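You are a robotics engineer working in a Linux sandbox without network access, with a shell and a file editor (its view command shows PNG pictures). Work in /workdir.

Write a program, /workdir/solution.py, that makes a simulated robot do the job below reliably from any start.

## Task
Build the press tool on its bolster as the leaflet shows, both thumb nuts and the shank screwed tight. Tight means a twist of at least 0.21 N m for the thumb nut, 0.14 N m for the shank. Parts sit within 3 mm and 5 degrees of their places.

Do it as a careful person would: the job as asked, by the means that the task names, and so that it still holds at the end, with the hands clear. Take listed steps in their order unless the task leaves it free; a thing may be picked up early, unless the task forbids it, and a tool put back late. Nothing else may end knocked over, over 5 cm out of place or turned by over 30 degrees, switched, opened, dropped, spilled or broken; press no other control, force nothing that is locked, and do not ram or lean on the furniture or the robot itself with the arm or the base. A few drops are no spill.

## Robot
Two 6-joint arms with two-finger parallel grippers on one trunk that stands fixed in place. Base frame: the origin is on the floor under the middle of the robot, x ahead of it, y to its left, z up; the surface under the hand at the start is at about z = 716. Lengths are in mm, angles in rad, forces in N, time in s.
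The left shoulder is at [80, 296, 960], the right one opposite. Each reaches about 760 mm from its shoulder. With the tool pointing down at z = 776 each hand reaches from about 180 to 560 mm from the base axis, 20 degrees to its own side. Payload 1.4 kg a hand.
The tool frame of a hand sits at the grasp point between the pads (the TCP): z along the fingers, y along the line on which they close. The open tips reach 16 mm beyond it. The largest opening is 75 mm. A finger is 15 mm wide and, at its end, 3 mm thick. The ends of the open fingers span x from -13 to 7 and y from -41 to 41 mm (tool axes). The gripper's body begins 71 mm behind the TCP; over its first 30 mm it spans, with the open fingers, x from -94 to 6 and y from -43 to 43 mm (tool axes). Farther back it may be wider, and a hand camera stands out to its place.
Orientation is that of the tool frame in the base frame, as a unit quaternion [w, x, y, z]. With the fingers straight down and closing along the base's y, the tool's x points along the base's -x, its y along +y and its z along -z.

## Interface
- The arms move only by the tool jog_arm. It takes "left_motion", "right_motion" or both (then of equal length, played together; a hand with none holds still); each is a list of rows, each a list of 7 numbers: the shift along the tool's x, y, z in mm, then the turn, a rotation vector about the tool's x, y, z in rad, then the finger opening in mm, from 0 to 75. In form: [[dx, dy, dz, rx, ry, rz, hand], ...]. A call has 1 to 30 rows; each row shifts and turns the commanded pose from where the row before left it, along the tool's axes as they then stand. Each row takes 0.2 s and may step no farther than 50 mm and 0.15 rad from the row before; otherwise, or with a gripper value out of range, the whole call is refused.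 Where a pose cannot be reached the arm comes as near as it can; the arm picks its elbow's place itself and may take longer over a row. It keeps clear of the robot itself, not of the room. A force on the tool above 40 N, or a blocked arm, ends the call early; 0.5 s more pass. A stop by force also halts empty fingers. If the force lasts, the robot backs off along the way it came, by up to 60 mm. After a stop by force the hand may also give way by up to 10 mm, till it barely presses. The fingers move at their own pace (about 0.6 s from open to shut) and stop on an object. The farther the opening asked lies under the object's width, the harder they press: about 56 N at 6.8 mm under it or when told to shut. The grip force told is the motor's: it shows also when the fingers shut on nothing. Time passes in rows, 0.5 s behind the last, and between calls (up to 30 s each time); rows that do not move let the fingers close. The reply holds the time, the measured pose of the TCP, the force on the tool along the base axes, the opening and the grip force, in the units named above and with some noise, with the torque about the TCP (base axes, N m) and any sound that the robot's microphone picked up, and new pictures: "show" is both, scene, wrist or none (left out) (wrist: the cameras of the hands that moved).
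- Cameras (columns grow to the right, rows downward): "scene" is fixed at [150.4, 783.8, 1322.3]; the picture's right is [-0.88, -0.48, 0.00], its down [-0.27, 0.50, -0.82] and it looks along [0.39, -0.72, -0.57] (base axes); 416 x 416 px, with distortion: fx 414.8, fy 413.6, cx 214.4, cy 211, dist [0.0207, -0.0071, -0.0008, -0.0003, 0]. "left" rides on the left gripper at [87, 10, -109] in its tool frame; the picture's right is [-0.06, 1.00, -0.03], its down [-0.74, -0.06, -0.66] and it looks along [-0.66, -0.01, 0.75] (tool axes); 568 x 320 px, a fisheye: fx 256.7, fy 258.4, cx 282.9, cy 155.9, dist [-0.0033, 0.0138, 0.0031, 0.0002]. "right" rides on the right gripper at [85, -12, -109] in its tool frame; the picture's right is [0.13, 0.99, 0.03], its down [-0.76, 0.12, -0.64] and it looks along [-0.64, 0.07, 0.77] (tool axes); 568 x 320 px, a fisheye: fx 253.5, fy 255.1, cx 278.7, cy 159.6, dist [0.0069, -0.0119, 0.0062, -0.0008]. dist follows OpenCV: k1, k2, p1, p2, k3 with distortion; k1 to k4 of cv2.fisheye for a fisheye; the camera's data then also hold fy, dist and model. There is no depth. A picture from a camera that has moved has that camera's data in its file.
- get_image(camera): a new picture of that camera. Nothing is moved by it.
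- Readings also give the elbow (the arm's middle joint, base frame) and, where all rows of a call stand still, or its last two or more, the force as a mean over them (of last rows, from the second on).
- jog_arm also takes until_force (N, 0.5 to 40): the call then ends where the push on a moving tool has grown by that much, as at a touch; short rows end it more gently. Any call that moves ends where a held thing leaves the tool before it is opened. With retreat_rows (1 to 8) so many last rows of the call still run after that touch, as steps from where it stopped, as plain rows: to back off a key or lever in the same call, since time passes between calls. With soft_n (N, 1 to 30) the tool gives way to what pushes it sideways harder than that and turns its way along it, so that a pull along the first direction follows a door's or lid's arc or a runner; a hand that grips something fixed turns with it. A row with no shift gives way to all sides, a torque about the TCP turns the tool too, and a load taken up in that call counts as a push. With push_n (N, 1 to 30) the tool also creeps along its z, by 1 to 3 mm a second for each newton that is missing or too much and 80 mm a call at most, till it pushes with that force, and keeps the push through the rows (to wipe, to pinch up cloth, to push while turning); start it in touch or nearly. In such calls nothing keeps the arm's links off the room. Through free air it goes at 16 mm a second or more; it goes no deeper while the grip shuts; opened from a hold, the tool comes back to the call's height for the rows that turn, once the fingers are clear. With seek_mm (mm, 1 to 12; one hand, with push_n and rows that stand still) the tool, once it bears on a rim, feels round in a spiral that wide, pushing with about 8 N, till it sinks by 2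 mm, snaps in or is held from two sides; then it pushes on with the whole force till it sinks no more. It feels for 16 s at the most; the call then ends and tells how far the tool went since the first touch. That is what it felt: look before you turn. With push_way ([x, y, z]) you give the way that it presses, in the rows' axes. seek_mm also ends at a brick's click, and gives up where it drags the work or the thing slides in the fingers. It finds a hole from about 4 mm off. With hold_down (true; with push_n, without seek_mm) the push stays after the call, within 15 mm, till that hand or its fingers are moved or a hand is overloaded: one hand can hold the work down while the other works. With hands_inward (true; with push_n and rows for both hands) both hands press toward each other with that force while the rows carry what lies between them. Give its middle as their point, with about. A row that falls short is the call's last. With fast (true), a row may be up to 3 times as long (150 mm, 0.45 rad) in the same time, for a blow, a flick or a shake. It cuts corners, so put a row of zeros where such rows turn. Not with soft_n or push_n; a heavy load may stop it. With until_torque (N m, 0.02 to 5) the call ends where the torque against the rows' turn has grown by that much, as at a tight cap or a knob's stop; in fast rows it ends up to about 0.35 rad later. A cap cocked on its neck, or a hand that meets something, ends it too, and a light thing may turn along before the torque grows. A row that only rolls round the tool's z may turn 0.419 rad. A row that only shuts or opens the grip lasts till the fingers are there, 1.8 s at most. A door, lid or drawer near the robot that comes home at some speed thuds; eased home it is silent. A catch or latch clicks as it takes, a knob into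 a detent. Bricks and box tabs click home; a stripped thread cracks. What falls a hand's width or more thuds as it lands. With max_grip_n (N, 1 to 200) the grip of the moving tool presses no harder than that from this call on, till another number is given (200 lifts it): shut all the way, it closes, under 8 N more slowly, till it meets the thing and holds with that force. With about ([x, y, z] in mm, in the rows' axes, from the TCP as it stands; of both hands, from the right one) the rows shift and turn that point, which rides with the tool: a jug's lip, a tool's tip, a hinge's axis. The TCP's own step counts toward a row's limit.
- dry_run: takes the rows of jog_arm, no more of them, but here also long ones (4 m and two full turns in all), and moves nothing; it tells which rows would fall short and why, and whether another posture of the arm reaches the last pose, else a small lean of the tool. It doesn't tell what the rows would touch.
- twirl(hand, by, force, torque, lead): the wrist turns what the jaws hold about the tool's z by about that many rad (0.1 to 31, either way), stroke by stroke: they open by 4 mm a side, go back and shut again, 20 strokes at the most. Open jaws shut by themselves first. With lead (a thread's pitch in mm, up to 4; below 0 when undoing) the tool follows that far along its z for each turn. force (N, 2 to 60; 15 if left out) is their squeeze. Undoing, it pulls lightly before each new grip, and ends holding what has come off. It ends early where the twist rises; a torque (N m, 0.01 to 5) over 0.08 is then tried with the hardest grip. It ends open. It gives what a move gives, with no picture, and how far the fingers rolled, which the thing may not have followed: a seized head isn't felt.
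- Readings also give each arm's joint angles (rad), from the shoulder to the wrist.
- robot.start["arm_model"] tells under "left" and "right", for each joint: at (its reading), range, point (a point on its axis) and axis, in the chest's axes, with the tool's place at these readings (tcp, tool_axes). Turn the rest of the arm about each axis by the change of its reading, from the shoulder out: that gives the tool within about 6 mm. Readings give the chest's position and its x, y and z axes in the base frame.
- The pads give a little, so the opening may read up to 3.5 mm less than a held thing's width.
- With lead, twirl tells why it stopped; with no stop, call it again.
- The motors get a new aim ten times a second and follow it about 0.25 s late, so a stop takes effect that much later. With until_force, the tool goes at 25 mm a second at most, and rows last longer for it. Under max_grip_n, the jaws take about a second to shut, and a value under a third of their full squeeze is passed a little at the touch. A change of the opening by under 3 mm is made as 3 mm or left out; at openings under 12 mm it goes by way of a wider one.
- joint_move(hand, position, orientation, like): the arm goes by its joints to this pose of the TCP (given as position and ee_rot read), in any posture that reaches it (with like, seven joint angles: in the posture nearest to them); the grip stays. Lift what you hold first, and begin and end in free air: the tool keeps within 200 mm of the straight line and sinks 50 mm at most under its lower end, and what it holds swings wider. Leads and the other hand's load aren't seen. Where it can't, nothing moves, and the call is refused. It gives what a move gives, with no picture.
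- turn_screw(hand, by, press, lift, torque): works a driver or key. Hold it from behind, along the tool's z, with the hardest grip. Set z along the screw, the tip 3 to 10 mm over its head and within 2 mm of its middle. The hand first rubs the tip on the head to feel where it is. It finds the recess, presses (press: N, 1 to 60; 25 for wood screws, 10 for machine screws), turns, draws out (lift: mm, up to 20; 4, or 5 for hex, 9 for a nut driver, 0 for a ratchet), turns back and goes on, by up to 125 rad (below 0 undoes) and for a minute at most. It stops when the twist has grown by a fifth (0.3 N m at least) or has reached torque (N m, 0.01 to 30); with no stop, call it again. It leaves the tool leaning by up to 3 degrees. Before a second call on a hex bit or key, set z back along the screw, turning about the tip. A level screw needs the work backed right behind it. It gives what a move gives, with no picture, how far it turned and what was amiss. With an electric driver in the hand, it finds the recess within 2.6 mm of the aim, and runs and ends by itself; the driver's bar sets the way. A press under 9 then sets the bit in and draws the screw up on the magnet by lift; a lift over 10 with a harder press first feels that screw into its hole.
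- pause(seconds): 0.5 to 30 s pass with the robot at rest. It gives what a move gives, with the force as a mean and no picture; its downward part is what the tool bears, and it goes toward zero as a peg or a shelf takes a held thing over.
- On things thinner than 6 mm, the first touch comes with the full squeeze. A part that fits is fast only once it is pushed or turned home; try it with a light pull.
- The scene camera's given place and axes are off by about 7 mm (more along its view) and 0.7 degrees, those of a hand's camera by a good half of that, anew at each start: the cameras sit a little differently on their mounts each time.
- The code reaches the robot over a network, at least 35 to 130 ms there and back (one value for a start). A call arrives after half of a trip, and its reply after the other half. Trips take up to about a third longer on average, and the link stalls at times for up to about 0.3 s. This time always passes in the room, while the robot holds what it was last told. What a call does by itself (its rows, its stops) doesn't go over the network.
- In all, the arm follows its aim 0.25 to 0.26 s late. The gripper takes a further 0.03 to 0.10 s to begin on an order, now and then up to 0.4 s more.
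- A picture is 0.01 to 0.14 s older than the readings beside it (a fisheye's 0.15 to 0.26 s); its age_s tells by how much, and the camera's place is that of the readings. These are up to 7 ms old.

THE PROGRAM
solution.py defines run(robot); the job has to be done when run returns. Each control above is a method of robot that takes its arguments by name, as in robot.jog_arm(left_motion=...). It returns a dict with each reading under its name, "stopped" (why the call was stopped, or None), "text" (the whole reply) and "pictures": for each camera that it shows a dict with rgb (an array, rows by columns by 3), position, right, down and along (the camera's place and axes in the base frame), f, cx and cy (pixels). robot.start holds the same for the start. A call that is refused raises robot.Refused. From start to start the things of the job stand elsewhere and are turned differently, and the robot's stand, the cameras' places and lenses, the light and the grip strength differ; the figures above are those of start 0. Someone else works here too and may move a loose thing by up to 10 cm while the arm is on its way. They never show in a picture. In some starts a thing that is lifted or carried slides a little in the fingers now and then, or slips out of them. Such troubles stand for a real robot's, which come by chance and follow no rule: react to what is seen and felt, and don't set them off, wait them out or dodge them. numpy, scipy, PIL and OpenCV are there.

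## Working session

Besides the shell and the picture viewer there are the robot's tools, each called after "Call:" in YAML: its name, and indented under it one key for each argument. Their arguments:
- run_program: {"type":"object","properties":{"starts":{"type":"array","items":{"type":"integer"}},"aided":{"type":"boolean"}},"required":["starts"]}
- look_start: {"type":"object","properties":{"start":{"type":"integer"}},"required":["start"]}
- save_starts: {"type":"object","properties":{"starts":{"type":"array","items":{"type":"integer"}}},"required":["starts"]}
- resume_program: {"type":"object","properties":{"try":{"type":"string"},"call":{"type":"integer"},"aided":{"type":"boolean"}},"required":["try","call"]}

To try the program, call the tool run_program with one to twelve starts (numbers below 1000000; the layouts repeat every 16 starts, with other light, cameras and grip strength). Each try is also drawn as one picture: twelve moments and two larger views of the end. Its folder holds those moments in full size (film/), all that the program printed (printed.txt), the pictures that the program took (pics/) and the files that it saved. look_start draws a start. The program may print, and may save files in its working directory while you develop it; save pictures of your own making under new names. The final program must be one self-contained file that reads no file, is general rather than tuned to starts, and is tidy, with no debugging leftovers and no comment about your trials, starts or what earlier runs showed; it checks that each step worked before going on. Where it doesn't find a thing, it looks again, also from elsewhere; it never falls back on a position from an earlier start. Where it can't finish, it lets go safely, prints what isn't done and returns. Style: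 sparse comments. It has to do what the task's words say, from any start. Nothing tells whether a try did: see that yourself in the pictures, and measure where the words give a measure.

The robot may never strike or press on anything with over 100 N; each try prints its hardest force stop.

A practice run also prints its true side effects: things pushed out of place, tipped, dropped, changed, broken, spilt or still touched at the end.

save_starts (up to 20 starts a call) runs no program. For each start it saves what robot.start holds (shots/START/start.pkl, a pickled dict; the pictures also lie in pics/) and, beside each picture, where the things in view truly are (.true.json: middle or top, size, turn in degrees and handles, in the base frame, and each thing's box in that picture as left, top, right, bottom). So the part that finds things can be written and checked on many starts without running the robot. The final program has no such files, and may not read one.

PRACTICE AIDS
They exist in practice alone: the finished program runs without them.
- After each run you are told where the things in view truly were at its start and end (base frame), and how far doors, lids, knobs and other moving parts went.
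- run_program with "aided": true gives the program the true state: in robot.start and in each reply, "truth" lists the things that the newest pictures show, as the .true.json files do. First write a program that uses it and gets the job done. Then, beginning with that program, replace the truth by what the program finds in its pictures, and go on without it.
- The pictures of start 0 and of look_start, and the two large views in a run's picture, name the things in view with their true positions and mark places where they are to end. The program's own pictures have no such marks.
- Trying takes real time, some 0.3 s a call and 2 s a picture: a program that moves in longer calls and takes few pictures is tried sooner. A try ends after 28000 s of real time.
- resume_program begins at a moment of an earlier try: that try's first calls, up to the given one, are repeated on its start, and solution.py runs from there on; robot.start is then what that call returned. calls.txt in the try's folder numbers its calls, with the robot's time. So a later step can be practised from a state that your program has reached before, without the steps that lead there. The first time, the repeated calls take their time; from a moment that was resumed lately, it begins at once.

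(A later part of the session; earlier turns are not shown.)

```bash
cd /workdir && cat src/z_dev.py build.py sm; df -h . | tail -1; du -sh runs; du -sh runs/031* runs/023_start9
```

```text
# ---------------------------------------------------------------- development only
import pickle, sys, types, io, base64, zlib, time, traceback
np.set_printoptions(precision=1, suppress=True, linewidth=200)
DEV = types.SimpleNamespace(calls=0, time=0.0, log=None, replies=[], pics=0, cap=8000, began=time.time())


def note(*a):
    if DEV.log is None:
        DEV.log = open('log.txt', 'w')
    print(f'[{DEV.calls} {DEV.time:.0f}]', *(f'{x:.2f}' if isinstance(x, (float, np.floating)) else x for x in a), file=DEV.log, flush=True)


class Spy:
    def __init__(self, robot):
        self._r, self.start, self.Refused = robot, robot.start, robot.Refused

    def __getattr__(self, name):
        def call(**k):
            if time.time() - DEV.began > DEV.cap:
                raise RuntimeError('wall cap')
            DEV.calls += 1
            o = getattr(self._r, name)(**k)
            DEV.time = o.get('time', DEV.time)
            DEV.last = o if 'left_position' in o else DEV.last
            DEV.replies.append((DEV.calls, name, k, {a: b for a, b in o.items() if a != 'pictures'}))
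            odd = [l for l in o['text'].splitlines() if not l.startswith(('time:', 'left_', 'right_', 'chest', 'left joints allow', 'right joints allow'))]
            if name != 'get_image' and (odd or o.get('stopped')):
                note('!!', name, o.get('stopped'), odd)
            return o
        return call


class Dumper(pickle.Pickler):
    def persistent_id(self, obj):
        if isinstance(obj, Spy):
            return 'robot'
        if isinstance(obj, type) and globals().get(obj.__name__) is obj and obj.__module__ == Solid.__module__:
            return obj.__name__

    def reducer_override(self, obj):
        if isinstance(obj, View):
            d = {k: v for k, v in obj.__dict__.items() if k not in ('open_pixels', 'colours', 'grain', 'rgb')}
            white = obj.arm.white if hasattr(obj, 'arm') else 1
            d['_png'] = cv2.imencode('.png', (obj.rgb * white).round().clip(0, 255).astype(np.uint8))[1].tobytes(), white
            return object.__new__, (type(obj),), d
        return NotImplemented


def _view_state(self, d):
    png, white = d.pop('_png', (None, None))
    self.__dict__.update(d)
    if png is not None:
        self.rgb = (cv2.imdecode(np.frombuffer(png, np.uint8), 1) / white).astype(np.float32)


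View.__setstate__ = _view_state


def dump(name, obj):
    with open(f'{DEV.calls:04d}_{name.replace(" ", "_")}.pkl', 'wb') as f:
        Dumper(f, 4).dump(obj)


def undump(data, robot=None):
    u = pickle.Unpickler(io.BytesIO(data))
    u.persistent_load = lambda k: robot if k == 'robot' else globals()[k]
    return u.load()


def felt(arm):
    return np.array(DEV.last[arm.side + '_ft_force']), np.array(DEV.last[arm.side + '_torque']) * 1e3


final_run = globals().get('run')


def run(robot):
    robot, t = Spy(robot), time.time()
    DEV.last, DEV.began = robot.start, t
    try:
        (globals().get('experiment') or final_run)(robot)
    except Exception:
        note(traceback.format_exc())
        print("EXC", traceback.format_exc().splitlines()[-1])
    finally:
        note('END wall', time.time() - t)
        pickle.dump(DEV.replies, open('replies.pkl', 'wb'))


def true_of(arm, part):
    if not getattr(DEV, 'aided', 0):
        return ''
    things = arm.robot.get_image(camera=arm.side).get('truth', [])
    things = things if isinstance(things, list) else sum(things.values(), [])
    return [(t['centre'], t['yaw'], t['tilt']) for t in things if part.name in str(t.get('name', t))]
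"""build.py [final | experiment.py [state.pkl]]"""
import sys, glob, re, base64, zlib
text = ''.join(open(f).read() for f in sorted(glob.glob('/workdir/src/[a-y]_*.py')))
if sys.argv[1:] == ['final']:
    text = re.sub(r'(?m)^ *(note|dump)\(.*\n', '', text).rstrip() + '\n'
else:
    text += '\n\n' + open('/workdir/src/z_dev.py').read()
    if len(sys.argv) > 2:
        text += f"\nSTATE = zlib.decompress(base64.b64decode({base64.b64encode(zlib.compress(open(sys.argv[2], 'rb').read()))!r}))\n"
        text += f"DEV.calls = {int(sys.argv[2].split('/')[-1][:4])}\n"
    if len(sys.argv) > 1:
        text += '\n' + open(sys.argv[1]).read()
compile(text, 'solution.py', 'exec')
open('/workdir/solution.py', 'w').write(text)
print(len(text.splitlines()), 'lines', len(text), 'bytes')
#!/bin/bash
# summary of a run: sm 011 3 5 ...
r=$1; shift
for s in "$@"; do echo -n "== $s"; ./lg ${r}_start$s/ | grep -E "PECK|SEEN|GRIP|!!|TROUBLE|TIGHT|lower [1-9]" | sed -e 's/ plate//; s/thin punch/thin/; s/thick punch/thick/; s/thumb nut/nut/; s/^\[\([0-9]*\) [0-9]*\]/\1/' | tr -d '[]' | awk -v from=${FROM:-0} '$1>=from{ if ($2=="GRIP") printf "\n%s %s g%.1f",$1,$3,$4; else if ($2=="PECK") printf " P(%s %s %.1f)",$10,$11,$12; else if ($2=="lower") printf " L%d:%s",$3,$6; else if ($2=="SEEN") printf " S%.1f(%s %s %s) m%d/%d e%s",$4,$9,$10,$11,$6,$7,$8; else printf " %s",$0}'; echo; done
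/dev/vda        252G  5.3G   76G   7% /
2.7G	runs
110M	runs/031_start9
144M	runs/023_start9
```

```bash
cd /workdir && cat src/g_arm.py src/j_screw.py
```

```text
# ---------------------------------------------------------------- moving an arm

ROW_SHIFT, ROW_TURN = 45.0, 0.142
APPROACH = np.array([1, 1, 1, -1, 1, 1])  # the way in which each joint comes to rest
IDLE = APPROACH * [0.6, 0.2, 0, 0.3, 0.5, 0.5]  # share of the friction that keeps the gears on one flank
RUN_UP = 0.013
SCATTER = np.array([1.2, 2.5, 4.5, 2.2, 1.5, 2.0]) * 1e-3

# A joint's lead by: friction, friction under weight, weight, load, and local errors forward and back.
LEAD_MEAN = np.array([[5, 8.5, 7.5, 13, 12.5, 13], [1.7] * 6, [0, -0.6, -0.5, -3, -3, 0], [1] * 6, [0] * 6, [0] * 6]).T
LEAD_SPREAD = np.array([[2.5] * 6, [0.3] * 6, [0.3, 0.3, 0.4, 3, 3, 1], [0.3] * 6,
                        [1, 3, 3, 2, 1.5, 1.5], [1, 6, 4, 2, 1.5, 1.5]]).T


def tool_axes(yaw, tilt=0.0, side=0.0):
    """Fingers down with the camera opposite yaw; tilt leans the fingertips toward yaw."""
    return rot(yaw * Z) @ rot(-tilt * Y) @ rot(side * X) @ np.diag([-1.0, 1, -1])


class Arm(ArmModel):
    """Drives an arm by its joints, commanding each ahead of its goal by its friction and load."""

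    def __init__(self, robot, side):
        super().__init__(side, robot.start)
        self.robot, self.sign = robot, 1 if side == "left" else -1
        self.command, self.synced = self.zero.copy(), True
        self.way = np.zeros(6)
        self.habit, self.habit_cov = LEAD_MEAN.copy(), LEAD_SPREAD[..., None] ** 2 * np.eye(6)
        self.held, self.grasp, self.load = None, np.eye(4), 0.0
        self.partner, self.parking = None, frame([200, 500 * self.sign, 230], tool_axes(0.9 * self.sign))
        self.berth = 55
        self.read(robot.start)
        self.opening = min(self.gap, 75)

    def read(self, reply):
        q = np.array(reply[self.side + "_joint angles"])[JOINTS]
        told = frame(reply[self.side + "_position"] - BENCH_HEIGHT * Z, quat_matrix(reply[self.side + "_ee_rot"]))
        T, J, _ = self.chain(q)
        scale = np.array([10, 10, 10, 1e3, 1e3, 1e3])
        J = J * scale[:, None]
        self.q = q + solve(J.T @ J + 1e6 * np.eye(6), J.T @ (offset(T, told) * scale))
        self.gap = reply[self.side + "_finger_gap"]
        self.twist = reply[self.side + "_torque"][2]

    @property
    def pose(self):
        return self.true_pose(self.q, self.command - self.q)

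    @property
    def parked(self):
        return norm(offset(self.pose, self.parking)[:3]) < 60

    @property
    def slipped(self):
        return self.held and self.gap < self.held.shape.width - 3.5

    def rates(self):
        """How the held part, or else the tool, moves with each joint."""
        T, J, _ = self.chain(self.q)
        return np.vstack([J[:3] + cross(J[3:].T, T[:3, :3] @ self.grasp[:3, 3]).T, J[3:]])

    def rows_to(self, command, pace):
        step = offset(self.chain(self.command)[0], self.chain(command)[0]) / pace
        for count in itertools.count(2 + int(max(norm(step[:3]) / ROW_SHIFT, norm(step[3:]) / ROW_TURN))):
            poses = [self.chain(q)[0] for q in np.linspace(self.command, command, count)]
            steps = np.array([[*D[:3, 3], *rotvec(D)] for D in (inv(a) @ b for a, b in zip(poses, poses[1:]))])
            if norm(steps[:, :3]).max() < 49 * pace and norm(steps[:, 3:]).max() < 0.148 * pace:
                self.command = command
                return steps.tolist()

    def send(self, commands, rest=0, wait=0, **options):
        low = np.maximum(self.limits[0] + 0.01, [-9, -9, STRAIGHT_ELBOW + 0.12, -9, -9, -9])
        pace, still = 2.2 if options.get("fast") else 1, [[0.0] * 6]
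        steps = [step for command in commands for step in self.rows_to(command.clip(low, self.limits[1] - 0.01), pace)]
        rows = [step + [float(self.opening)] for step in still * wait + steps + still * rest]
        for k in range(0, len(rows), 30):
            reply = self.robot.jog_arm(**{self.side + "_motion": rows[k:k + 30]}, **options)
            self.read(reply)
            if reply["stopped"] or "out of reach" in reply["text"]:
                self.command, self.synced = self.q.copy(), False
                self.berth += 15 * ("other arm" in reply["text"])
                raise Trouble(f"the {self.side} arm was stopped: {reply['stopped'] or 'out of reach'}")

    def sync(self):
        """Eases the joints by an absolute command, which ends any drift of the rows. Needs free air."""
        command = self.q + self.lead(self.q, IDLE)
        T = self.chain(command)[0]
        half = rotvec(T) / 2
        try:
            self.read(self.robot.joint_move(hand=self.side, position=(T[:3, 3] + BENCH_HEIGHT * Z).tolist(),
                                            orientation=[np.cos(norm(half)), *np.sin(norm(half)) * unit(half)],
                                            like=np.insert(command, 2, 0).tolist()))
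            self.command, self.synced = command, True
        except self.robot.Refused as why:
            note("!! refused", why)
            self.ease()

    def lead_terms(self, q, way):
        weight, load = self.weight(q), 1e3 * self.load * self.chain(q)[1][2] / STIFFNESS
        return 1e-3 * np.array([way, way * abs(weight), weight, load, (1 + way) / 2, (1 - way) / 2]).T

    def lead(self, q, way):
        """How far ahead to command joints that go this way (-1 to 1)."""
        return (self.habit * self.lead_terms(q, way)).sum(1)

    def learn(self, way, goal):
        """Kalman update of the leads from how far the joints came to rest from their goal."""
        terms = self.lead_terms(goal, way) * ((way != 0) | (abs(goal - self.q) > 2.5 * SCATTER))[:, None]
        spread = np.einsum("jab,jb->ja", self.habit_cov, terms)
        gain = spread / ((spread * terms).sum(1) + SCATTER ** 2)[:, None]
        self.habit += gain * (goal - self.q).clip(-5 * SCATTER, 5 * SCATTER)[:, None]
        self.habit_cov -= gain[:, :, None] * spread[:, None]
        self.habit_cov[:, 4:, 4:] += 0.03 * LEAD_SPREAD[:, 4:, None] ** 2 * np.eye(2)

    def follow(self, path, rest=0, **options):
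        commands = []
        for a, b in zip([self.q, *path], path):
            self.way = np.clip(self.way + (b - a) / 0.002, -1, 1)
            commands.append(b + self.lead(b, self.way))
        if norm(path[-1] - self.q) > 0.3:
            self.habit[:, 4:] = self.habit_cov[:, 4:] = self.habit_cov[:, :, 4:] = 0
            self.habit_cov[:, 4:, 4:] = LEAD_SPREAD[:, 4:, None] ** 2 * np.eye(2)
        self.send(commands, rest, **options)

    def line(self, A, B, step):
        """Joint angles along the straight way from pose A to pose B."""
        move = offset(A, B)
        shares = np.linspace(0, 1, int(max(norm(move[:3]), 150 * norm(move[3:])) / step) + 2)[1:]
        return [self.solve(nudged(A, t * move[:3], t * move[3:])) for t in shares]

    def ease(self):
        self.send([self.q + self.lead(self.q, IDLE)])

    def trim(self, need):
        """Turns some joints by small angles, each with a run-up so that it slides to its goal."""
        moving, goal = need != 0, self.q + need
        back = APPROACH * np.minimum(APPROACH * need - RUN_UP, 0) * moving
        start = self.q + back
        commands = [start + self.lead(start, np.where(back, -APPROACH, IDLE))] * 2 * int(back.any())
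        if back[1]:
            self.send(commands[:1])
            self.learn(np.sign(back), start)
            commands, goal[1] = [], max(goal[1], self.q[1])
        lead = self.lead(goal, np.where(moving, APPROACH, IDLE))
        commands += [0.3 * start + 0.7 * goal + lead] + [goal + lead] * 3
        self.way = np.where(moving, APPROACH, self.way)
        self.send(commands + [goal + self.lead(goal, IDLE)])
        self.learn(APPROACH * moving, goal)
        note("    trim", (need * 1e3).round(), "left", ((goal - self.q) * 1e3).round())

    def reach(self, T, within, above=0.0, tries=6, turn=0.015):
        """Brings the tool to T, judged at the held part's foot; with above, to where a dip ends at T."""
        for attempt in range(tries + 1):
            rates, weigh = self.rates(), np.diag(1 / np.array([*within, 0.018, 0.018, turn]))
            miss = offset(self.pose @ self.grasp, T @ self.grasp) + above * rates[:, 1] / rates[2, 1]
            if above:
                weigh[:2, 2] = -weigh[:2, :2] @ rates[:2, 1] / rates[2, 1]
            miss, rates = weigh @ miss, weigh @ rates
            note("    reach", attempt, miss[:3] * within, miss[3:], norm(miss))
            if norm(miss) < 1.25 or attempt == tries:
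                return norm(miss)
            choices = []
            for joints in np.array(list(itertools.product((0, 1), repeat=6)))[1:]:
                need = solve((rates * joints).T @ (rates * joints) + 50 * np.eye(6), (rates * joints).T @ miss)
                choices.append((norm(miss - rates @ need) ** 2 + ((rates * joints * SCATTER) ** 2).sum(), need * joints))
            self.trim(min(choices, key=lambda choice: choice[0])[1].clip(-0.12, 0.12))

    def dip(self, depth, force):
        """Lowers the tool by the shoulder alone, whose path friction cannot bend, and then presses."""
        rates, held = self.rates(), self.command.copy()
        shoulder = np.eye(6)[1]
        held[1] = (self.q + self.lead(self.q, APPROACH))[1]
        commands = [held - shoulder * d / rates[2, 1] for d in np.linspace(2, depth + 2, 2 + int(depth / 4))]
        self.send(commands + [commands[-1] - share * force * rates[2] / STIFFNESS for share in (0, 0.6, 1)])

    def grip(self, opening):
        self.opening = min(opening, 75)
        self.send([], 1, max_grip_n=200)

    def picture(self):
        return self.robot.get_image(camera=self.side)["pictures"][self.side]

    def shoot(self):
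        other, T = self.partner, self.partner.pose
        other_hand = [solid.at(T) for solid in other.hand(other.gap) + other.camera if not other.parked]
        return Shot(self.picture(), self, self.q, self.command - self.q, self.gap, other_hand)


# ---------------------------------------------------------------- screwing

class Screwing:
    """Turns a part on the thread that it stands on, in strokes of the hand about the part's axis."""

    def __init__(self, bench, arms, part, start, thread):
        self.bench, self.part, self.thread = bench, part, thread
        self.length, self.opening = thread.length * bench.size, part.shape.width + 12
        self.seat = Seat(start.pose @ frame(-self.length * Z), start.body, [self.length + max(start.mouths)])
        self.height = (part.T - self.seat.T)[2, 3]
        sweeps = [(self.sweep(arm, poses), arm, pitch) for arm in arms
                  for pitch, poses in zip(PITCHES, square_grasps(part.shape, self.seat.T)) if 0.15 < pitch < 0.9]
        self.tools, self.arm, _ = max(sweeps, key=lambda sweep: len(sweep[0]) - 12 * sweep[2] - 99 * (len(sweep[0]) < 3))
        note("SWEEP", len(self.tools), self.arm.side, _)
        if len(self.tools) < 3:
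            raise Failure(f"no hand can turn the {part.name}")

    def sweep(self, arm, poses):
        """The longest clockwise run of the tool poses round the part that the arm can go through."""
        free = [arm.leeway(q) > 0.25 and abs(q[5]) < 1.6
                and clearance(self.bench, arm, T, self.opening, self.part, self.seat.T) > 1
                for q, T in zip(arm.postures(poses), poses)]
        runs = [list(run) for ok, run in itertools.groupby(range(23, -25, -1), free.__getitem__) if ok]
        return inv(self.seat.T) @ poses[max(runs, key=len, default=[])]

    def pose(self, tool, above=0.0):
        return nudged(self.seat.T, (max(self.height, 0) + above) * Z) @ tool

    def measure(self):
        self.height = height_left(self.bench, self.arm, self.part, self.seat, 0.12)

    def approach(self):
        arm, first = self.arm, self.tools[0]
        make_room(self.bench, arm)
        arm.opening = self.opening
        travel(self.bench, arm, self.pose(first, 40))
        self.measure()
        arm.reach(self.pose(first, 35), (2.5, 2.5, 5), tries=3, turn=0.1)
        arm.follow(arm.line(self.pose(first, 35), self.pose(first, 2), 6))

    def run_down(self, goal):
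        """Screws the part on until it stands that high above its seat, or sits on it."""
        advance, squeeze = self.thread.pitch * self.bench.size * (len(self.tools) - 1) / 24, 12
        self.approach()
        while self.height > goal + advance / 2:
            before, count = self.height, int(min(self.height - goal, 2.7) / advance + 0.5)
            for _ in range(count):
                self.stroke(self.tools, squeeze, 3.0 * (self.height > self.length - 2))
                self.height -= advance
            self.part.put(nudged(self.seat.T, (before + self.height) / 2 * Z))
            self.measure()
            if before - self.height < 0.3 * count * advance:
                if self.height < 2:
                    break
                if squeeze > 30:
                    raise Trouble(f"the {self.part.name} does not take the thread")
                squeeze += 8
                self.stroke(self.tools[::-1], squeeze, 3.0)
        withdraw(self.arm, 40)

    def path(self, tools):
        """Opens the hand and brings it to the first of these poses; returns the joint angles for all."""
        path = [self.arm.solve(self.pose(tool)) for tool in tools]
        nearest = norm(np.array(path) - self.arm.q).argmin()
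        if nearest or self.arm.opening == 0:
            self.arm.opening = self.opening
            self.arm.follow(path[:max(nearest, 1)][::-1], wait=1, fast=True)
            self.arm.sync()
        self.arm.reach(self.pose(tools[0]), (3, 3, 2), tries=3, turn=0.15)
        return path

    def let_go(self):
        arm, gap = self.arm, self.arm.gap
        arm.load = 0.0
        arm.ease()
        self.path(self.tools)
        if gap < self.part.shape.width - 4:
            raise Trouble(f"the fingers missed the {self.part.name}")

    def stroke(self, tools, squeeze, push):
        """One turn of the hand with a light grip, which slips once the part is home."""
        arm, path = self.arm, self.path(tools)
        arm.opening, arm.load = 0, -push
        arm.follow(path[1:], wait=1, fast=True, max_grip_n=squeeze)
        note("STROKE", true_of(arm, self.part), self.height, (path[-1] - arm.q) * 1e3, arm.twist, arm.gap, DEV.last[arm.side + "_finger_force"])
        self.let_go()

    def twists(self, tools, opening):
        """Turns the hand in small steps and tells the twist that it feels after each."""
        path = self.path(tools)
        self.arm.grip(opening)
        for a, b in zip(path, path[1:]):
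            for q in np.linspace(a, b, 4)[1:]:
                self.arm.follow([q])
                yield self.arm.twist

    def tighten(self):
        """Turns with the full grip until the twist is well over the one asked, against that of an empty turn."""
        skip, asked = max(0, len(self.tools) - 5) // 2, self.thread.twist
        self.tools = self.tools[skip:skip + 5]
        self.approach()
        idle, reached = ndimage.median_filter(list(self.twists(self.tools, self.opening)), 3, mode="mirror"), 0.0
        note("IDLE", (idle * 100).round())
        for _ in range(14):
            felt, before = [0.0, 0.0], reached
            for twist, friction in zip(self.twists(self.tools, 0), idle):
                felt.append(twist - friction)
                reached = max(np.mean(felt[-3:]), np.mean(felt[-2:]) - 0.04, felt[-1] - 0.15)
                if reached > asked + 0.13:
                    break
            note("TIGHT", self.part.name, true_of(self.arm, self.part), (np.array(felt[2:]) * 100).round(), self.arm.gap, DEV.last[self.arm.side + "_finger_force"])
            self.let_go()
            if reached > asked + 0.13 or asked + 0.05 < reached < before + 0.03:
                withdraw(self.arm, 40)
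                return
        raise Trouble(f"the {self.part.name} does not get tight")
```

```bash
cd /workdir && sed -i 's/cap=8000/cap=9000/' src/z_dev.py && python build.py
```

```text
2290 lines 116040 bytes
```

Call:
run_program:
  starts: [192,193,195,196,197,198,199,200,202,205,206,207]

```text
start 192: the program ran to its end; ended at 820 s after 541 calls; force stops 0; side effects: none; picture: runs/032_start192/film.png
truly, at the start (base frame, mm): guide pillar middle [561.0, 391.0, 766.0], turned -12.0 degrees; long dowel middle [549.0, 296.0, 747.0], turned 9.0 degrees; brass spacer middle [502.0, 198.0, 721.0], turned 85.0 degrees; pillar spring middle [385.0, 346.0, 737.0], turned 147.0 degrees; bronze guide bush middle [458.0, 400.0, 727.0], turned 145.0 degrees; guide pillar middle [555.0, 344.0, 766.0], turned 171.0 degrees; long dowel middle [544.0, 248.0, 747.0], turned 20.0 degrees; brass spacer middle [310.0, 27.0, 721.0], turned 138.0 degrees; pillar spring middle [711.0, 332.0, 737.0], turned -89.0 degrees; bronze guide bush middle [360.0, 144.0, 727.0], turned 112.0 degrees; die plate middle [333.0, -245.0, 723.0], turned -152.0 degrees; stripper plate middle [581.0, 2.0, 721.0], turned 153.0 degrees; punch plate middle [585.0, -277.0, 738.0], turned 27.0 degrees; thin punch middle [395.0, -62.0, 738.0], turned -150.0 degrees; thick punch middle [430.0, 337.0, 738.0], turned 84.0 degrees; thin punch middle [647.0, 344.0, 738.0], turned -115.0 degrees
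truly, at the end (base frame, mm): guide pillar middle [561.0, 391.0, 766.0], turned -12.0 degrees; long dowel middle [470.0, 91.0, 747.0], turned 174.0 degrees; brass spacer middle [350.0, -9.0, 721.0], turned 145.0 degrees; pillar spring middle [385.0, 346.0, 737.0], turned 147.0 degrees; bronze guide bush middle [458.0, 400.0, 727.0], turned 145.0 degrees; guide pillar middle [555.0, 344.0, 766.0], turned 171.0 degrees; long dowel middle [460.0, 22.0, 747.0], turned -160.0 degrees; brass spacer middle [459.0, 21.0, 754.0], turned -113.0 degrees; pillar spring middle [711.0, 332.0, 737.0], turned -89.0 degrees; bronze guide bush middle [360.0, 144.0, 727.0], turned 112.0 degrees; die plate middle [465.0, 57.0, 743.0], turned -98.0 degrees; stripper plate middle [581.0, 2.0, 721.0], turned 153.0 degrees; punch plate middle [585.0, -277.0, 738.0], turned 27.0 degrees; thin punch middle [395.0, -62.0, 738.0], turned -150.0 degrees; thick punch middle [430.0, 337.0, 738.0], turned 84.0 degrees; thin punch middle [647.0, 344.0, 738.0], turned -115.0 degrees
Trying again: the right arm was stopped: out of reach.
Trying again: the right arm was stopped: out of reach.
Trying again: the right arm was stopped: out of reach.
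Trying again: the right arm was stopped: out of reach.
Trying again: the right arm was stopped: out of reach.
Trying again: the right arm was stopped: out of reach.
Trying again: the right arm was stopped: out of reach.
Trying again: the right arm was stopped: out of reach.
Trying again: the right arm was stopped: out of reach.
Trying again: the right arm was stopped: out of reach.
Trying again: the right arm was stopped: out of reach.
Trying again: the right arm was stopped: out of reach.
Stopped: too many tries came to nothing. Not done: fit spacer, fit stripper plate, fit pillar, fit spring, fit bush, fit punch plate, fit thin punch, fit thick punch, fit head plate, fit thumb nut, tighten thumb nut, fit shank, tighten shank.

start 193: the program ran to its end; ended at 2238 s after 1487 calls; force stops 0; side effects: none; picture: runs/032_start193/film.png
truly, at the start (base frame, mm): guide pillar middle [437.0, 401.0, 777.0], turned -110.0 degrees; long dowel middle [452.0, 301.0, 756.0], turned -36.0 degrees; brass spacer middle [346.0, 458.0, 729.0], turned 178.0 degrees; pillar spring middle [460.0, 102.0, 745.0], turned -177.0 degrees; bronze guide bush middle [178.0, 532.0, 736.0], turned -171.0 degrees; guide pillar middle [445.0, 351.0, 777.0], turned 96.0 degrees; long dowel middle [459.0, 251.0, 756.0], turned 140.0 degrees; brass spacer middle [251.0, 40.0, 729.0], turned -151.0 degrees; pillar spring middle [536.0, 471.0, 745.0], turned -113.0 degrees; bronze guide bush middle [263.0, 267.0, 736.0], turned 142.0 degrees; die plate middle [608.0, -225.0, 731.0], turned 29.0 degrees; stripper plate middle [295.0, -287.0, 729.0], turned 137.0 degrees; punch plate middle [421.0, -216.0, 747.0], turned -76.0 degrees; thin punch middle [539.0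, 50.0, 747.0], turned 48.0 degrees; thick punch middle [500.0, 213.0, 747.0], turned -43.0 degrees; thin punch middle [512.0, 19.0, 747.0], turned -95.0 degrees
truly, at the end (base frame, mm): guide pillar middle [371.0, 95.0, 777.0], turned -166.0 degrees; pillar spring middle [434.0, -22.0, 767.0], turned 153.0 degrees; bronze guide bush middle [371.0, 95.0, 800.0], turned 96.0 degrees; guide pillar middle [433.0, -22.0, 777.0], turned 161.0 degrees; pillar spring middle [370.0, 94.0, 767.0], turned 173.0 degrees; bronze guide bush middle [432.0, -22.0, 800.0], turned -162.0 degrees; die plate middle [402.0, 36.0, 752.0], turned 120.0 degrees; stripper plate middle [402.0, 36.0, 774.0], turned 120.0 degrees; punch plate middle [402.0, 36.0, 817.0], turned -63.0 degrees; head plate middle [402.0, 36.0, 823.0], turned 117.0 degrees; thumb nut middle [385.0, 69.0, 836.0], turned -125.0 degrees; thumb nut middle [419.0, 3.0, 837.0], turned 3.0 degrees; shank middle [401.0, 36.0, 846.0], turned -12.0 degrees; pin stand middle [421.0, 322.0, 736.0], turned -82.0 degrees
Trying again: the head plate is not where it was.
Trying again: the shank is not where it was.
The press tool is built and screwed tight.

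start 195: the program ran to its end; ended at 2109 s after 1447 calls; force stops 0; side effects: none; picture: runs/032_start195/film.png
truly, at the start (base frame, mm): guide pillar middle [536.0, 274.0, 778.0], turned -174.0 degrees; long dowel middle [524.0, 174.0, 757.0], turned 16.0 degrees; brass spacer middle [308.0, -96.0, 730.0], turned 166.0 degrees; pillar spring middle [383.0, 283.0, 747.0], turned 174.0 degrees; bronze guide bush middle [298.0, -10.0, 737.0], turned -71.0 degrees; guide pillar middle [530.0, 224.0, 778.0], turned -147.0 degrees; long dowel middle [518.0, 124.0, 757.0], turned 137.0 degrees; brass spacer middle [482.0, 405.0, 730.0], turned -101.0 degrees; pillar spring middle [534.0, 340.0, 747.0], turned -39.0 degrees; bronze guide bush middle [348.0, 77.0, 737.0], turned -23.0 degrees; die plate middle [336.0, -216.0, 732.0], turned 169.0 degrees; stripper plate middle [452.0, -166.0, 730.0], turned 6.0 degrees; punch plate middle [443.0, -381.0, 749.0], turned -168.0 degrees; thin punch middle [549.0, -5.0, 749.0], turned -165.0 degrees; thick punch middle [342.0, 407.0, 749.0], turned 112.0 degrees; thin punch middle [602.0, 76.0, 749.0], turned 38.0 degrees
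truly, at the end (base frame, mm): guide pillar middle [462.0, 49.0, 778.0], turned -19.0 degrees; bronze guide bush middle [464.0, -83.0, 801.0], turned 168.0 degrees; guide pillar middle [465.0, -83.0, 778.0], turned -168.0 degrees; bronze guide bush middle [463.0, 49.0, 801.0], turned 72.0 degrees; die plate middle [463.0, -17.0, 753.0], turned -88.0 degrees; stripper plate middle [464.0, -17.0, 775.0], turned 92.0 degrees; punch plate middle [463.0, -17.0, 818.0], turned -90.0 degrees; head plate middle [463.0, -18.0, 824.0], turned -91.0 degrees; thumb nut middle [463.0, -54.0, 838.0], turned 133.0 degrees; thumb nut middle [464.0, 19.0, 837.0], turned -58.0 degrees; shank middle [463.0, -17.0, 846.0], turned -106.0 degrees
The press tool is built and screwed tight.

start 196: the program ran to its end; ended at 2513 s after 1720 calls; force stops 0; side effects: none; picture: runs/032_start196/film.png
truly, at the start (base frame, mm): guide pillar middle [506.0, 326.0, 781.0], turned 103.0 degrees; long dowel middle [530.0, 230.0, 761.0], turned -5.0 degrees; brass spacer middle [306.0, 307.0, 734.0], turned 15.0 degrees; pillar spring middle [395.0, 218.0, 750.0], turned 110.0 degrees; bronze guide bush middle [614.0, 245.0, 741.0], turned -174.0 degrees; guide pillar middle [518.0, 278.0, 781.0], turned -12.0 degrees; long dowel middle [542.0, 182.0, 761.0], turned -149.0 degrees; brass spacer middle [327.0, 137.0, 734.0], turned -74.0 degrees; pillar spring middle [498.0, 416.0, 750.0], turned -62.0 degrees; bronze guide bush middle [493.0, 481.0, 741.0], turned 152.0 degrees; die plate middle [360.0, -355.0, 736.0], turned 52.0 degrees; stripper plate middle [353.0, -45.0, 734.0], turned 78.0 degrees; punch plate middle [550.0, -315.0, 752.0], turned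 91.0 degrees; thin punch middle [389.0, 151.0, 752.0], turned 168.0 degrees; thick punch middle [600.0, 31.0, 752.0], turned 157.0 degrees; thin punch middle [358.0, 434.0, 752.0], turned -21.0 degrees
truly, at the end (base frame, mm): guide pillar middle [469.0, 15.0, 781.0], turned 76.0 degrees; brass spacer middle [483.0, -10.0, 768.0], turned -14.0 degrees; pillar spring middle [534.0, -97.0, 771.0], turned 20.0 degrees; bronze guide bush middle [533.0, -97.0, 804.0], turned -174.0 degrees; guide pillar middle [534.0, -97.0, 781.0], turned -22.0 degrees; pillar spring middle [469.0, 16.0, 771.0], turned -137.0 degrees; bronze guide bush middle [470.0, 16.0, 804.0], turned 108.0 degrees; die plate middle [502.0, -40.0, 757.0], turned -59.0 degrees; stripper plate middle [502.0, -41.0, 778.0], turned 120.0 degrees; punch plate middle [501.0, -41.0, 821.0], turned -61.0 degrees; head plate middle [501.0, -40.0, 826.0], turned 118.0 degrees; thumb nut middle [484.0, -9.0, 840.0], turned -25.0 degrees; thumb nut middle [519.0, -72.0, 840.0], turned -25.0 degrees; shank middle [501.0, -40.0, 848.0], turned 15.0 degrees; pin stand middle [499.0, 247.0, 741.0], turned -76.0 degrees
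Trying again: the left arm was stopped: stopped in row 5 (left hand): the held thing left the tool; the commanded pose is now the measured one.
Trying again: the left arm was stopped: out of reach.
Trying again: the right arm was stopped: stopped in row 10 (right hand): the held thing left the tool; the commanded pose is now the measured one.
The press tool is built and screwed tight.

start 197: the program ran to its end; ended at 2065 s after 1441 calls; force stops 0; side effects: none; picture: runs/032_start197/film.png
truly, at the start (base frame, mm): guide pillar middle [499.0, 249.0, 771.0], turned 64.0 degrees; long dowel middle [521.0, 151.0, 751.0], turned -152.0 degrees; brass spacer middle [396.0, 276.0, 723.0], turned -37.0 degrees; pillar spring middle [314.0, 341.0, 740.0], turned 171.0 degrees; bronze guide bush middle [287.0, 150.0, 730.0], turned 13.0 degrees; guide pillar middle [510.0, 200.0, 771.0], turned 126.0 degrees; long dowel middle [533.0, 102.0, 751.0], turned 122.0 degrees; brass spacer middle [313.0, 32.0, 723.0], turned -135.0 degrees; pillar spring middle [681.0, 279.0, 740.0], turned -30.0 degrees; bronze guide bush middle [409.0, 394.0, 730.0], turned -61.0 degrees; die plate middle [340.0, -191.0, 725.0], turned 4.0 degrees; stripper plate middle [562.0, -237.0, 723.0], turned -99.0 degrees; punch plate middle [460.0, -297.0, 742.0], turned 84.0 degrees; thin punch middle [572.0, 243.0, 742.0], turned 20.0 degrees; thick punch middle [609.0, 161.0, 742.0], turned 160.0 degrees; thin punch middle [323.0, 171.0, 742.0], turned 23.0 degrees
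truly, at the end (base frame, mm): guide pillar middle [403.0, 21.0, 771.0], turned -69.0 degrees; bronze guide bush middle [466.0, -95.0, 794.0], turned 151.0 degrees; guide pillar middle [467.0, -94.0, 771.0], turned -51.0 degrees; pillar spring middle [468.0, -94.0, 761.0], turned -60.0 degrees; die plate middle [435.0, -37.0, 747.0], turned 120.0 degrees; stripper plate middle [435.0, -37.0, 768.0], turned 120.0 degrees; punch plate middle [435.0, -37.0, 812.0], turned -62.0 degrees; head plate middle [435.0, -37.0, 817.0], turned -62.0 degrees; thumb nut middle [418.0, -4.0, 831.0], turned 32.0 degrees; thumb nut middle [452.0, -69.0, 831.0], turned 78.0 degrees; shank middle [435.0, -37.0, 840.0], turned 26.0 degrees
Trying again: the spring jams.
The press tool is built and screwed tight.

start 198: the program ran to its end; ended at 1099 s after 743 calls; force stops 0; side effects: none; picture: runs/032_start198/film.png
truly, at the start (base frame, mm): guide pillar middle [518.0, 447.0, 773.0], turned -132.0 degrees; long dowel middle [498.0, 345.0, 752.0], turned -138.0 degrees; brass spacer middle [332.0, 108.0, 724.0], turned 53.0 degrees; pillar spring middle [679.0, 373.0, 741.0], turned 130.0 degrees; bronze guide bush middle [315.0, 354.0, 731.0], turned -144.0 degrees; guide pillar middle [508.0, 396.0, 773.0], turned 174.0 degrees; long dowel middle [488.0, 294.0, 752.0], turned 57.0 degrees; brass spacer middle [648.0, 193.0, 724.0], turned -9.0 degrees; pillar spring middle [382.0, 204.0, 741.0], turned -80.0 degrees; bronze guide bush middle [411.0, 490.0, 731.0], turned 101.0 degrees; die plate middle [426.0, -260.0, 726.0], turned 37.0 degrees; stripper plate middle [549.0, -133.0, 724.0], turned 108.0 degrees; punch plate middle [640.0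, -286.0, 743.0], turned -162.0 degrees; thin punch middle [429.0, 160.0, 743.0], turned 70.0 degrees; thick punch middle [470.0, 171.0, 743.0], turned -135.0 degrees; thin punch middle [595.0, -3.0, 743.0], turned -89.0 degrees
truly, at the end (base frame, mm): guide pillar middle [495.0, 111.0, 773.0], turned -171.0 degrees; long dowel middle [496.0, 81.0, 752.0], turned -8.0 degrees; brass spacer middle [501.0, 5.0, 760.0], turned 162.0 degrees; pillar spring middle [495.0, 111.0, 763.0], turned 29.0 degrees; bronze guide bush middle [315.0, 354.0, 731.0], turned -144.0 degrees; guide pillar middle [503.0, -25.0, 773.0], turned -21.0 degrees; long dowel middle [501.0, 5.0, 752.0], turned 132.0 degrees; brass spacer middle [496.0, 81.0, 760.0], turned -20.0 degrees; pillar spring middle [503.0, -25.0, 763.0], turned -104.0 degrees; bronze guide bush middle [411.0, 490.0, 731.0], turned 101.0 degrees; die plate middle [498.0, 43.0, 748.0], turned -87.0 degrees; stripper plate middle [498.0, 43.0, 770.0], turned 94.0 degrees; punch plate middle [640.0, -286.0, 743.0], turned -162.0 degrees; thin punch middle [429.0, 160.0, 743.0], turned 70.0 degrees; thick punch middle [470.0, 171.0, 743.0], turned -135.0 degrees; thin punch middle [595.0, -3.0, 743.0], turned -89.0 degrees
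Trying again: the die plate is not where it was.
Trying again: the left arm was stopped: out of reach.
Trying again: the left arm was stopped: out of reach.
Trying again: the left arm was stopped: out of reach.
Trying again: the left arm was stopped: out of reach.
Trying again: the left arm was stopped: out of reach.
Trying again: the left arm was stopped: out of reach.
Trying again: the left arm was stopped: out of reach.
Trying again: the left arm was stopped: out of reach.
Trying again: the left arm was stopped: out of reach.
Trying again: the left arm was stopped: out of reach.
Trying again: the left arm was stopped: out of reach.
Trying again: the left arm was stopped: out of reach.
Trying again: the left arm was stopped: out of reach.
Trying again: the left arm was stopped: out of reach.
Stopped: too many tries came to nothing. Not done: fit bush, fit punch plate, fit thin punch, fit thick punch, fit head plate, fit thumb nut, tighten thumb nut, fit shank, tighten shank.

start 199: the program ran to its end; ended at 2179 s after 1441 calls; force stops 0; side effects: none; picture: runs/032_start199/film.png
truly, at the start (base frame, mm): guide pillar middle [501.0, 272.0, 778.0], turned 118.0 degrees; long dowel middle [532.0, 174.0, 758.0], turned 23.0 degrees; brass spacer middle [298.0, 199.0, 730.0], turned 60.0 degrees; pillar spring middle [518.0, 370.0, 747.0], turned 20.0 degrees; bronze guide bush middle [571.0, 270.0, 737.0], turned -85.0 degrees; guide pillar middle [516.0, 223.0, 778.0], turned 12.0 degrees; long dowel middle [547.0, 125.0, 758.0], turned -173.0 degrees; brass spacer middle [367.0, 202.0, 730.0], turned -78.0 degrees; pillar spring middle [311.0, 76.0, 747.0], turned 14.0 degrees; bronze guide bush middle [283.0, -73.0, 737.0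], turned 103.0 degrees; die plate middle [577.0, -410.0, 732.0], turned 155.0 degrees; stripper plate middle [366.0, -178.0, 730.0], turned -69.0 degrees; punch plate middle [548.0, -97.0, 749.0], turned 105.0 degrees; thin punch middle [299.0, 392.0, 749.0], turned 13.0 degrees; thick punch middle [321.0, -84.0, 749.0], turned 36.0 degrees; thin punch middle [505.0, 14.0, 749.0], turned 154.0 degrees
truly, at the end (base frame, mm): guide pillar middle [438.0, 15.0, 778.0], turned 49.0 degrees; pillar spring middle [437.0, 15.0, 768.0], turned 162.0 degrees; bronze guide bush middle [439.0, 15.0, 802.0], turned -130.0 degrees; guide pillar middle [444.0, -119.0, 778.0], turned -18.0 degrees; brass spacer middle [443.0, -89.0, 765.0], turned 137.0 degrees; pillar spring middle [444.0, -119.0, 768.0], turned -40.0 degrees; bronze guide bush middle [443.0, -119.0, 802.0], turned 50.0 degrees; die plate middle [441.0, -52.0, 754.0], turned -86.0 degrees; stripper plate middle [441.0, -52.0, 775.0], turned -87.0 degrees; punch plate middle [441.0, -52.0, 820.0], turned -89.0 degrees; head plate middle [441.0, -52.0, 825.0], turned -89.0 degrees; thumb nut middle [440.0, -15.0, 839.0], turned 21.0 degrees; thumb nut middle [441.0, -89.0, 839.0], turned -155.0 degrees; shank middle [441.0, -52.0, 848.0], turned 103.0 degrees
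The press tool is built and screwed tight.

start 200: the program ran to its end; ended at 2764 s after 1796 calls; force stops 0; side effects: none; picture: runs/032_start200/film.png
truly, at the start (base frame, mm): guide pillar middle [520.0, 477.0, 774.0], turned 55.0 degrees; long dowel middle [553.0, 382.0, 753.0], turned 124.0 degrees; brass spacer middle [419.0, 247.0, 726.0], turned 8.0 degrees; pillar spring middle [320.0, 302.0, 742.0], turned -35.0 degrees; bronze guide bush middle [477.0, 587.0, 733.0], turned 17.0 degrees; guide pillar middle [537.0, 430.0, 774.0], turned -20.0 degrees; long dowel middle [570.0, 334.0, 753.0], turned -113.0 degrees; brass spacer middle [327.0, 175.0, 726.0], turned 101.0 degrees; pillar spring middle [360.0, 601.0, 742.0], turned 154.0 degrees; bronze guide bush middle [635.0, 271.0, 733.0], turned -80.0 degrees; die plate middle [416.0, -24.0, 728.0], turned 25.0 degrees; stripper plate middle [369.0, 89.0, 726.0], turned 94.0 degrees; punch plate middle [526.0, -211.0, 744.0], turned -147.0 degrees; thin punch middle [628.0, 193.0, 744.0], turned -129.0 degrees; thick punch middle [372.0, 467.0, 744.0], turned -41.0 degrees; thin punch middle [596.0, 261.0, 744.0], turned -112.0 degrees
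truly, at the end (base frame, mm): guide pillar middle [465.0, 269.0, 729.0], turned -78.0 degrees; bronze guide bush middle [643.0, 158.0, 734.0], turned -110.0 degrees; guide pillar middle [509.0, 74.0, 774.0], turned -62.0 degrees; brass spacer middle [537.0, 173.0, 761.0], turned 2.0 degrees; pillar spring middle [543.0, 200.0, 764.0], turned -105.0 degrees; die plate middle [526.0, 137.0, 749.0], turned -108.0 degrees; stripper plate middle [501.0, 138.0, 766.0], turned -71.0 degrees; punch plate middle [574.0, 103.0, 801.0], turned 25.0 degrees; thin punch middle [527.0, 161.0, 768.0], turned -144.0 degrees; thick punch middle [537.0, 133.0, 779.0], turned 5.0 degrees; thin punch middle [497.0, 133.0, 778.0], turned 147.0 degrees; head plate middle [402.0, 325.0, 727.0], turned 120.0 degrees; thumb nut middle [416.0, 207.0, 729.0], turned 74.0 degrees; thumb nut middle [607.0, 489.0, 729.0], turned 5.0 degrees; shank middle [431.0, -97.0, 733.0], turned -149.0 degrees; pin stand middle [519.0, 397.0, 733.0], turned -71.0 degrees
Trying again: the spacer is not where it was.
Trying again: the bolster is not where it was.
Trying again: the bolster is not where it was.
Trying again: the left arm was stopped: out of reach.
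Trying again: the bolster is not where it was.
Trying again: the bolster is not where it was.
Trying again: the bolster is not where it was.
Trying again: the thin punch is not where it was.
Trying again: the bolster is not where it was.
Trying again: the bolster is not where it was.
Trying again: the bolster is not where it was.
Trying again: the bolster is not where it was.
Trying again: the bolster is not where it was.
Trying again: the bolster is not where it was.
Trying again: the bolster is not where it was.
Trying again: the bolster is not where it was.
Trying again: the bolster is not where it was.
Trying again: the bolster is not where it was.
Trying again: the right arm was stopped: out of reach.
Trying again: the bolster is not where it was.
Stopped: too many tries came to nothing. Not done: fit head plate, fit thumb nut, tighten thumb nut, fit shank, tighten shank.

start 202: the program ran to its end; ended at 2172 s after 1442 calls; force stops 0; side effects: none; picture: runs/032_start202/film.png
truly, at the start (base frame, mm): guide pillar middle [483.0, 280.0, 778.0], turned -164.0 degrees; long dowel middle [470.0, 181.0, 758.0], turned 148.0 degrees; brass spacer middle [353.0, -112.0, 731.0], turned -94.0 degrees; pillar spring middle [539.0, 4.0, 747.0], turned 113.0 degrees; bronze guide bush middle [335.0, 273.0, 738.0], turned 80.0 degrees; guide pillar middle [476.0, 231.0, 778.0], turned 130.0 degrees; long dowel middle [464.0, 131.0, 758.0], turned 45.0 degrees; brass spacer middle [424.0, 62.0, 731.0], turned 66.0 degrees; pillar spring middle [597.0, 136.0, 747.0], turned 92.0 degrees; bronze guide bush middle [338.0, 38.0, 738.0], turned -12.0 degrees; die plate middle [403.0, -428.0, 733.0], turned 45.0 degrees; stripper plate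 middle [411.0, -287.0, 731.0], turned -96.0 degrees; punch plate middle [493.0, -285.0, 749.0], turned 79.0 degrees; thin punch middle [546.0, 54.0, 749.0], turned 177.0 degrees; thick punch middle [530.0, 113.0, 749.0], turned 117.0 degrees; thin punch middle [283.0, -123.0, 749.0], turned 2.0 degrees
truly, at the end (base frame, mm): guide pillar middle [445.0, -3.0, 779.0], turned -154.0 degrees; pillar spring middle [494.0, -125.0, 769.0], turned -166.0 degrees; bronze guide bush middle [446.0, -3.0, 802.0], turned 41.0 degrees; guide pillar middle [494.0, -125.0, 779.0], turned 127.0 degrees; long dowel middle [484.0, -98.0, 758.0], turned 44.0 degrees; pillar spring middle [445.0, -3.0, 769.0], turned 38.0 degrees; bronze guide bush middle [493.0, -126.0, 802.0], turned 9.0 degrees; die plate middle [469.0, -64.0, 754.0], turned -67.0 degrees; stripper plate middle [469.0, -64.0, 775.0], turned 112.0 degrees; punch plate middle [469.0, -64.0, 819.0], turned -70.0 degrees; head plate middle [469.0, -64.0, 825.0], turned -70.0 degrees; thumb nut middle [482.0, -99.0, 838.0], turned 95.0 degrees; thumb nut middle [456.0, -30.0, 838.0], turned 136.0 degrees; shank middle [303.0, -41.0, 738.0], turned 180.0 degrees; pin stand middle [446.0, 209.0, 738.0], turned -97.0 degrees
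Trying again: the thumb nut is not where it was.
Trying again: the right arm was stopped: out of reach.
Trying again: the right arm was stopped: out of reach.
Trying again: the right arm was stopped: out of reach.
Trying again: the right arm was stopped: out of reach.
Trying again: the right arm was stopped: out of reach.
Trying again: the right arm was stopped: out of reach.
Trying again: the right arm was stopped: out of reach.
Trying again: the right arm was stopped: out of reach.
Trying again: the right arm was stopped: out of reach.
Trying again: the right arm was stopped: out of reach.
Trying again: the right arm was stopped: out of reach.
Trying again: the right arm was stopped: out of reach.
Trying again: the right arm was stopped: out of reach.
Trying again: the right arm was stopped: out of reach.
Stopped: too many tries came to nothing. Not done: fit shank, tighten shank.

start 205: the program ran to its end; ended at 2263 s after 1564 calls; force stops 0; side effects: none; picture: runs/032_start205/film.png
truly, at the start (base frame, mm): guide pillar middle [517.0, 265.0, 777.0], turned 30.0 degrees; long dowel middle [516.0, 163.0, 757.0], turned -60.0 degrees; brass spacer middle [515.0, 400.0, 729.0], turned -10.0 degrees; pillar spring middle [365.0, 188.0, 746.0], turned 94.0 degrees; bronze guide bush middle [323.0, 12.0, 736.0], turned -129.0 degrees; guide pillar middle [516.0, 214.0, 777.0], turned 147.0 degrees; long dowel middle [516.0, 112.0, 757.0], turned 117.0 degrees; brass spacer middle [442.0, 58.0, 729.0], turned 160.0 degrees; pillar spring middle [531.0, 53.0, 746.0], turned -81.0 degrees; bronze guide bush middle [312.0, 266.0, 736.0], turned -30.0 degrees; die plate middle [632.0, -258.0, 731.0], turned -101.0 degrees; stripper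 plate middle [427.0, -279.0, 729.0], turned -77.0 degrees; punch plate middle [520.0, -269.0, 748.0], turned 100.0 degrees; thin punch middle [574.0, -107.0, 748.0], turned -147.0 degrees; thick punch middle [343.0, 346.0, 748.0], turned -36.0 degrees; thin punch middle [395.0, 156.0, 748.0], turned -149.0 degrees
truly, at the end (base frame, mm): guide pillar middle [456.0, -1.0, 778.0], turned 16.0 degrees; pillar spring middle [455.0, -1.0, 768.0], turned 50.0 degrees; bronze guide bush middle [455.0, -134.0, 801.0], turned -98.0 degrees; guide pillar middle [456.0, -134.0, 778.0], turned 137.0 degrees; bronze guide bush middle [457.0, -1.0, 801.0], turned -166.0 degrees; die plate middle [456.0, -68.0, 753.0], turned -89.0 degrees; stripper plate middle [456.0, -68.0, 774.0], turned 91.0 degrees; punch plate middle [456.0, -68.0, 819.0], turned -91.0 degrees; head plate middle [456.0, -68.0, 824.0], turned -92.0 degrees; thumb nut middle [455.0, -105.0, 838.0], turned 37.0 degrees; thumb nut middle [457.0, -31.0, 838.0], turned 174.0 degrees; shank middle [456.0, -68.0, 847.0], turned -153.0 degrees
Trying again: the bush is not where it was.
The press tool is built and screwed tight.

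start 206: the program ran to its end; ended at 1908 s after 1266 calls; force stops 0; side effects: none; picture: runs/032_start206/film.png
truly, at the start (base frame, mm): guide pillar middle [493.0, 224.0, 771.0], turned -176.0 degrees; long dowel middle [475.0, 124.0, 750.0], turned -8.0 degrees; brass spacer middle [227.0, 262.0, 723.0], turned -73.0 degrees; pillar spring middle [309.0, -82.0, 740.0], turned -100.0 degrees; bronze guide bush middle [374.0, 166.0, 730.0], turned -71.0 degrees; guide pillar middle [484.0, 174.0, 771.0], turned -118.0 degrees; long dowel middle [466.0, 74.0, 750.0], turned 155.0 degrees; brass spacer middle [511.0, 362.0, 723.0], turned 22.0 degrees; pillar spring middle [566.0, 261.0, 740.0], turned 141.0 degrees; bronze guide bush middle [342.0, 266.0, 730.0], turned 168.0 degrees; die plate middle [577.0, -356.0, 725.0], turned 43.0 degrees; stripper plate middle [539.0, 4.0, 723.0], turned -47.0 degrees; punch plate middle [442.0, -320.0, 742.0], turned -109.0 degrees; thin punch middle [321.0, 97.0, 742.0], turned 48.0 degrees; thick punch middle [321.0, 16.0, 742.0], turned 118.0 degrees; thin punch middle [580.0, 135.0, 742.0], turned 2.0 degrees
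truly, at the end (base frame, mm): guide pillar middle [404.0, -14.0, 771.0], turned -8.0 degrees; pillar spring middle [480.0, -123.0, 761.0], turned 160.0 degrees; bronze guide bush middle [479.0, -123.0, 794.0], turned -125.0 degrees; guide pillar middle [480.0, -123.0, 771.0], turned -121.0 degrees; brass spacer middle [420.0, -38.0, 758.0], turned 163.0 degrees; pillar spring middle [404.0, -14.0, 761.0], turned 88.0 degrees; bronze guide bush middle [405.0, -13.0, 794.0], turned -143.0 degrees; die plate middle [443.0, -68.0, 746.0], turned -54.0 degrees; stripper plate middle [442.0, -68.0, 768.0], turned -54.0 degrees; punch plate middle [442.0, -68.0, 812.0], turned 123.0 degrees; head plate middle [442.0, -68.0, 818.0], turned 123.0 degrees; thumb nut middle [462.0, -99.0, 832.0], turned -11.0 degrees; thumb nut middle [421.0, -37.0, 831.0], turned 71.0 degrees; shank middle [442.0, -68.0, 840.0], turned 108.0 degrees
Trying again: the left arm was stopped: out of reach.
Trying again: the left arm was stopped: out of reach.
The press tool is built and screwed tight.

start 207: the program ran to its end; ended at 1164 s after 802 calls; force stops 0; side effects: none; picture: runs/032_start207/film.png
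truly, at the start (base frame, mm): guide pillar middle [438.0, 413.0, 764.0], turned -127.0 degrees; long dowel middle [434.0, 314.0, 745.0], turned -81.0 degrees; brass spacer middle [546.0, 322.0, 718.0], turned -140.0 degrees; pillar spring middle [339.0, 595.0, 734.0], turned -68.0 degrees; bronze guide bush middle [205.0, 583.0, 725.0], turned -14.0 degrees; guide pillar middle [436.0, 363.0, 764.0], turned -42.0 degrees; long dowel middle [432.0, 264.0, 745.0], turned 31.0 degrees; brass spacer middle [273.0, -21.0, 718.0], turned -116.0 degrees; pillar spring middle [257.0, 388.0, 734.0], turned -72.0 degrees; bronze guide bush middle [200.0, 395.0, 725.0], turned -133.0 degrees; die plate middle [260.0, 77.0, 720.0], turned 129.0 degrees; stripper plate middle [361.0, -136.0, 718.0], turned -8.0 degrees; punch plate middle [501.0, -177.0, 736.0], turned 54.0 degrees; thin punch middle [249.0, 199.0, 736.0], turned -171.0 degrees; thick punch middle [185.0, 283.0, 736.0], turned -44.0 degrees; thin punch middle [468.0, 577.0, 736.0], turned 125.0 degrees
truly, at the end (base frame, mm): guide pillar middle [411.0, 173.0, 765.0], turned -163.0 degrees; long dowel middle [420.0, 146.0, 745.0], turned -72.0 degrees; brass spacer middle [421.0, 146.0, 752.0], turned -57.0 degrees; pillar spring middle [339.0, 595.0, 734.0], turned -68.0 degrees; bronze guide bush middle [205.0, 583.0, 725.0], turned -14.0 degrees; guide pillar middle [457.0, 51.0, 765.0], turned 12.0 degrees; long dowel middle [447.0, 78.0, 745.0], turned -53.0 degrees; pillar spring middle [257.0, 388.0, 734.0], turned -72.0 degrees; bronze guide bush middle [200.0, 395.0, 725.0], turned -133.0 degrees; die plate middle [434.0, 112.0, 741.0], turned 111.0 degrees; stripper plate middle [434.0,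 112.0, 762.0], turned -69.0 degrees; punch plate middle [501.0, -177.0, 736.0], turned 54.0 degrees; thin punch middle [249.0, 199.0, 736.0], turned -171.0 degrees; thick punch middle [185.0, 283.0, 736.0], turned -44.0 degrees; thin punch middle [468.0, 577.0, 736.0], turned 125.0 degrees; head plate middle [373.0, -258.0, 719.0], turned 149.0 degrees
Trying again: the right arm was stopped: out of reach.
Trying again: the right arm was stopped: out of reach.
Trying again: the right arm was stopped: out of reach.
Trying again: the right arm was stopped: out of reach.
Trying again: the right arm was stopped: out of reach.
Trying again: the right arm was stopped: out of reach.
Trying again: the right arm was stopped: out of reach.
Trying again: the right arm was stopped: out of reach.
Trying again: the right arm was stopped: out of reach.
Trying again: the spacer is not where it was.
Trying again: the right arm was stopped: out of reach.
Trying again: the left arm was stopped: out of reach.
Trying again: the left arm was stopped: out of reach.
Trying again: the left arm was stopped: out of reach.
Trying again: the left arm was stopped: out of reach.
Trying again: the left arm was stopped: out of reach.
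Trying again: the left arm was stopped: out of reach.
Trying again: the left arm was stopped: out of reach.
Trying again: the left arm was stopped: out of reach.
Trying again: the left arm was stopped: out of reach.
Trying again: the left arm was stopped: out of reach.
Trying again: the left arm was stopped: out of reach.
Trying again: the left arm was stopped: out of reach.
Trying again: the left arm was stopped: out of reach.
Trying again: the left arm was stopped: out of reach.
Stopped: too many tries came to nothing. Not done: fit spring, fit bush, fit punch plate, fit thin punch, fit thick punch, fit head plate, fit thumb nut, tighten thumb nut, fit shank, tighten shank.
```

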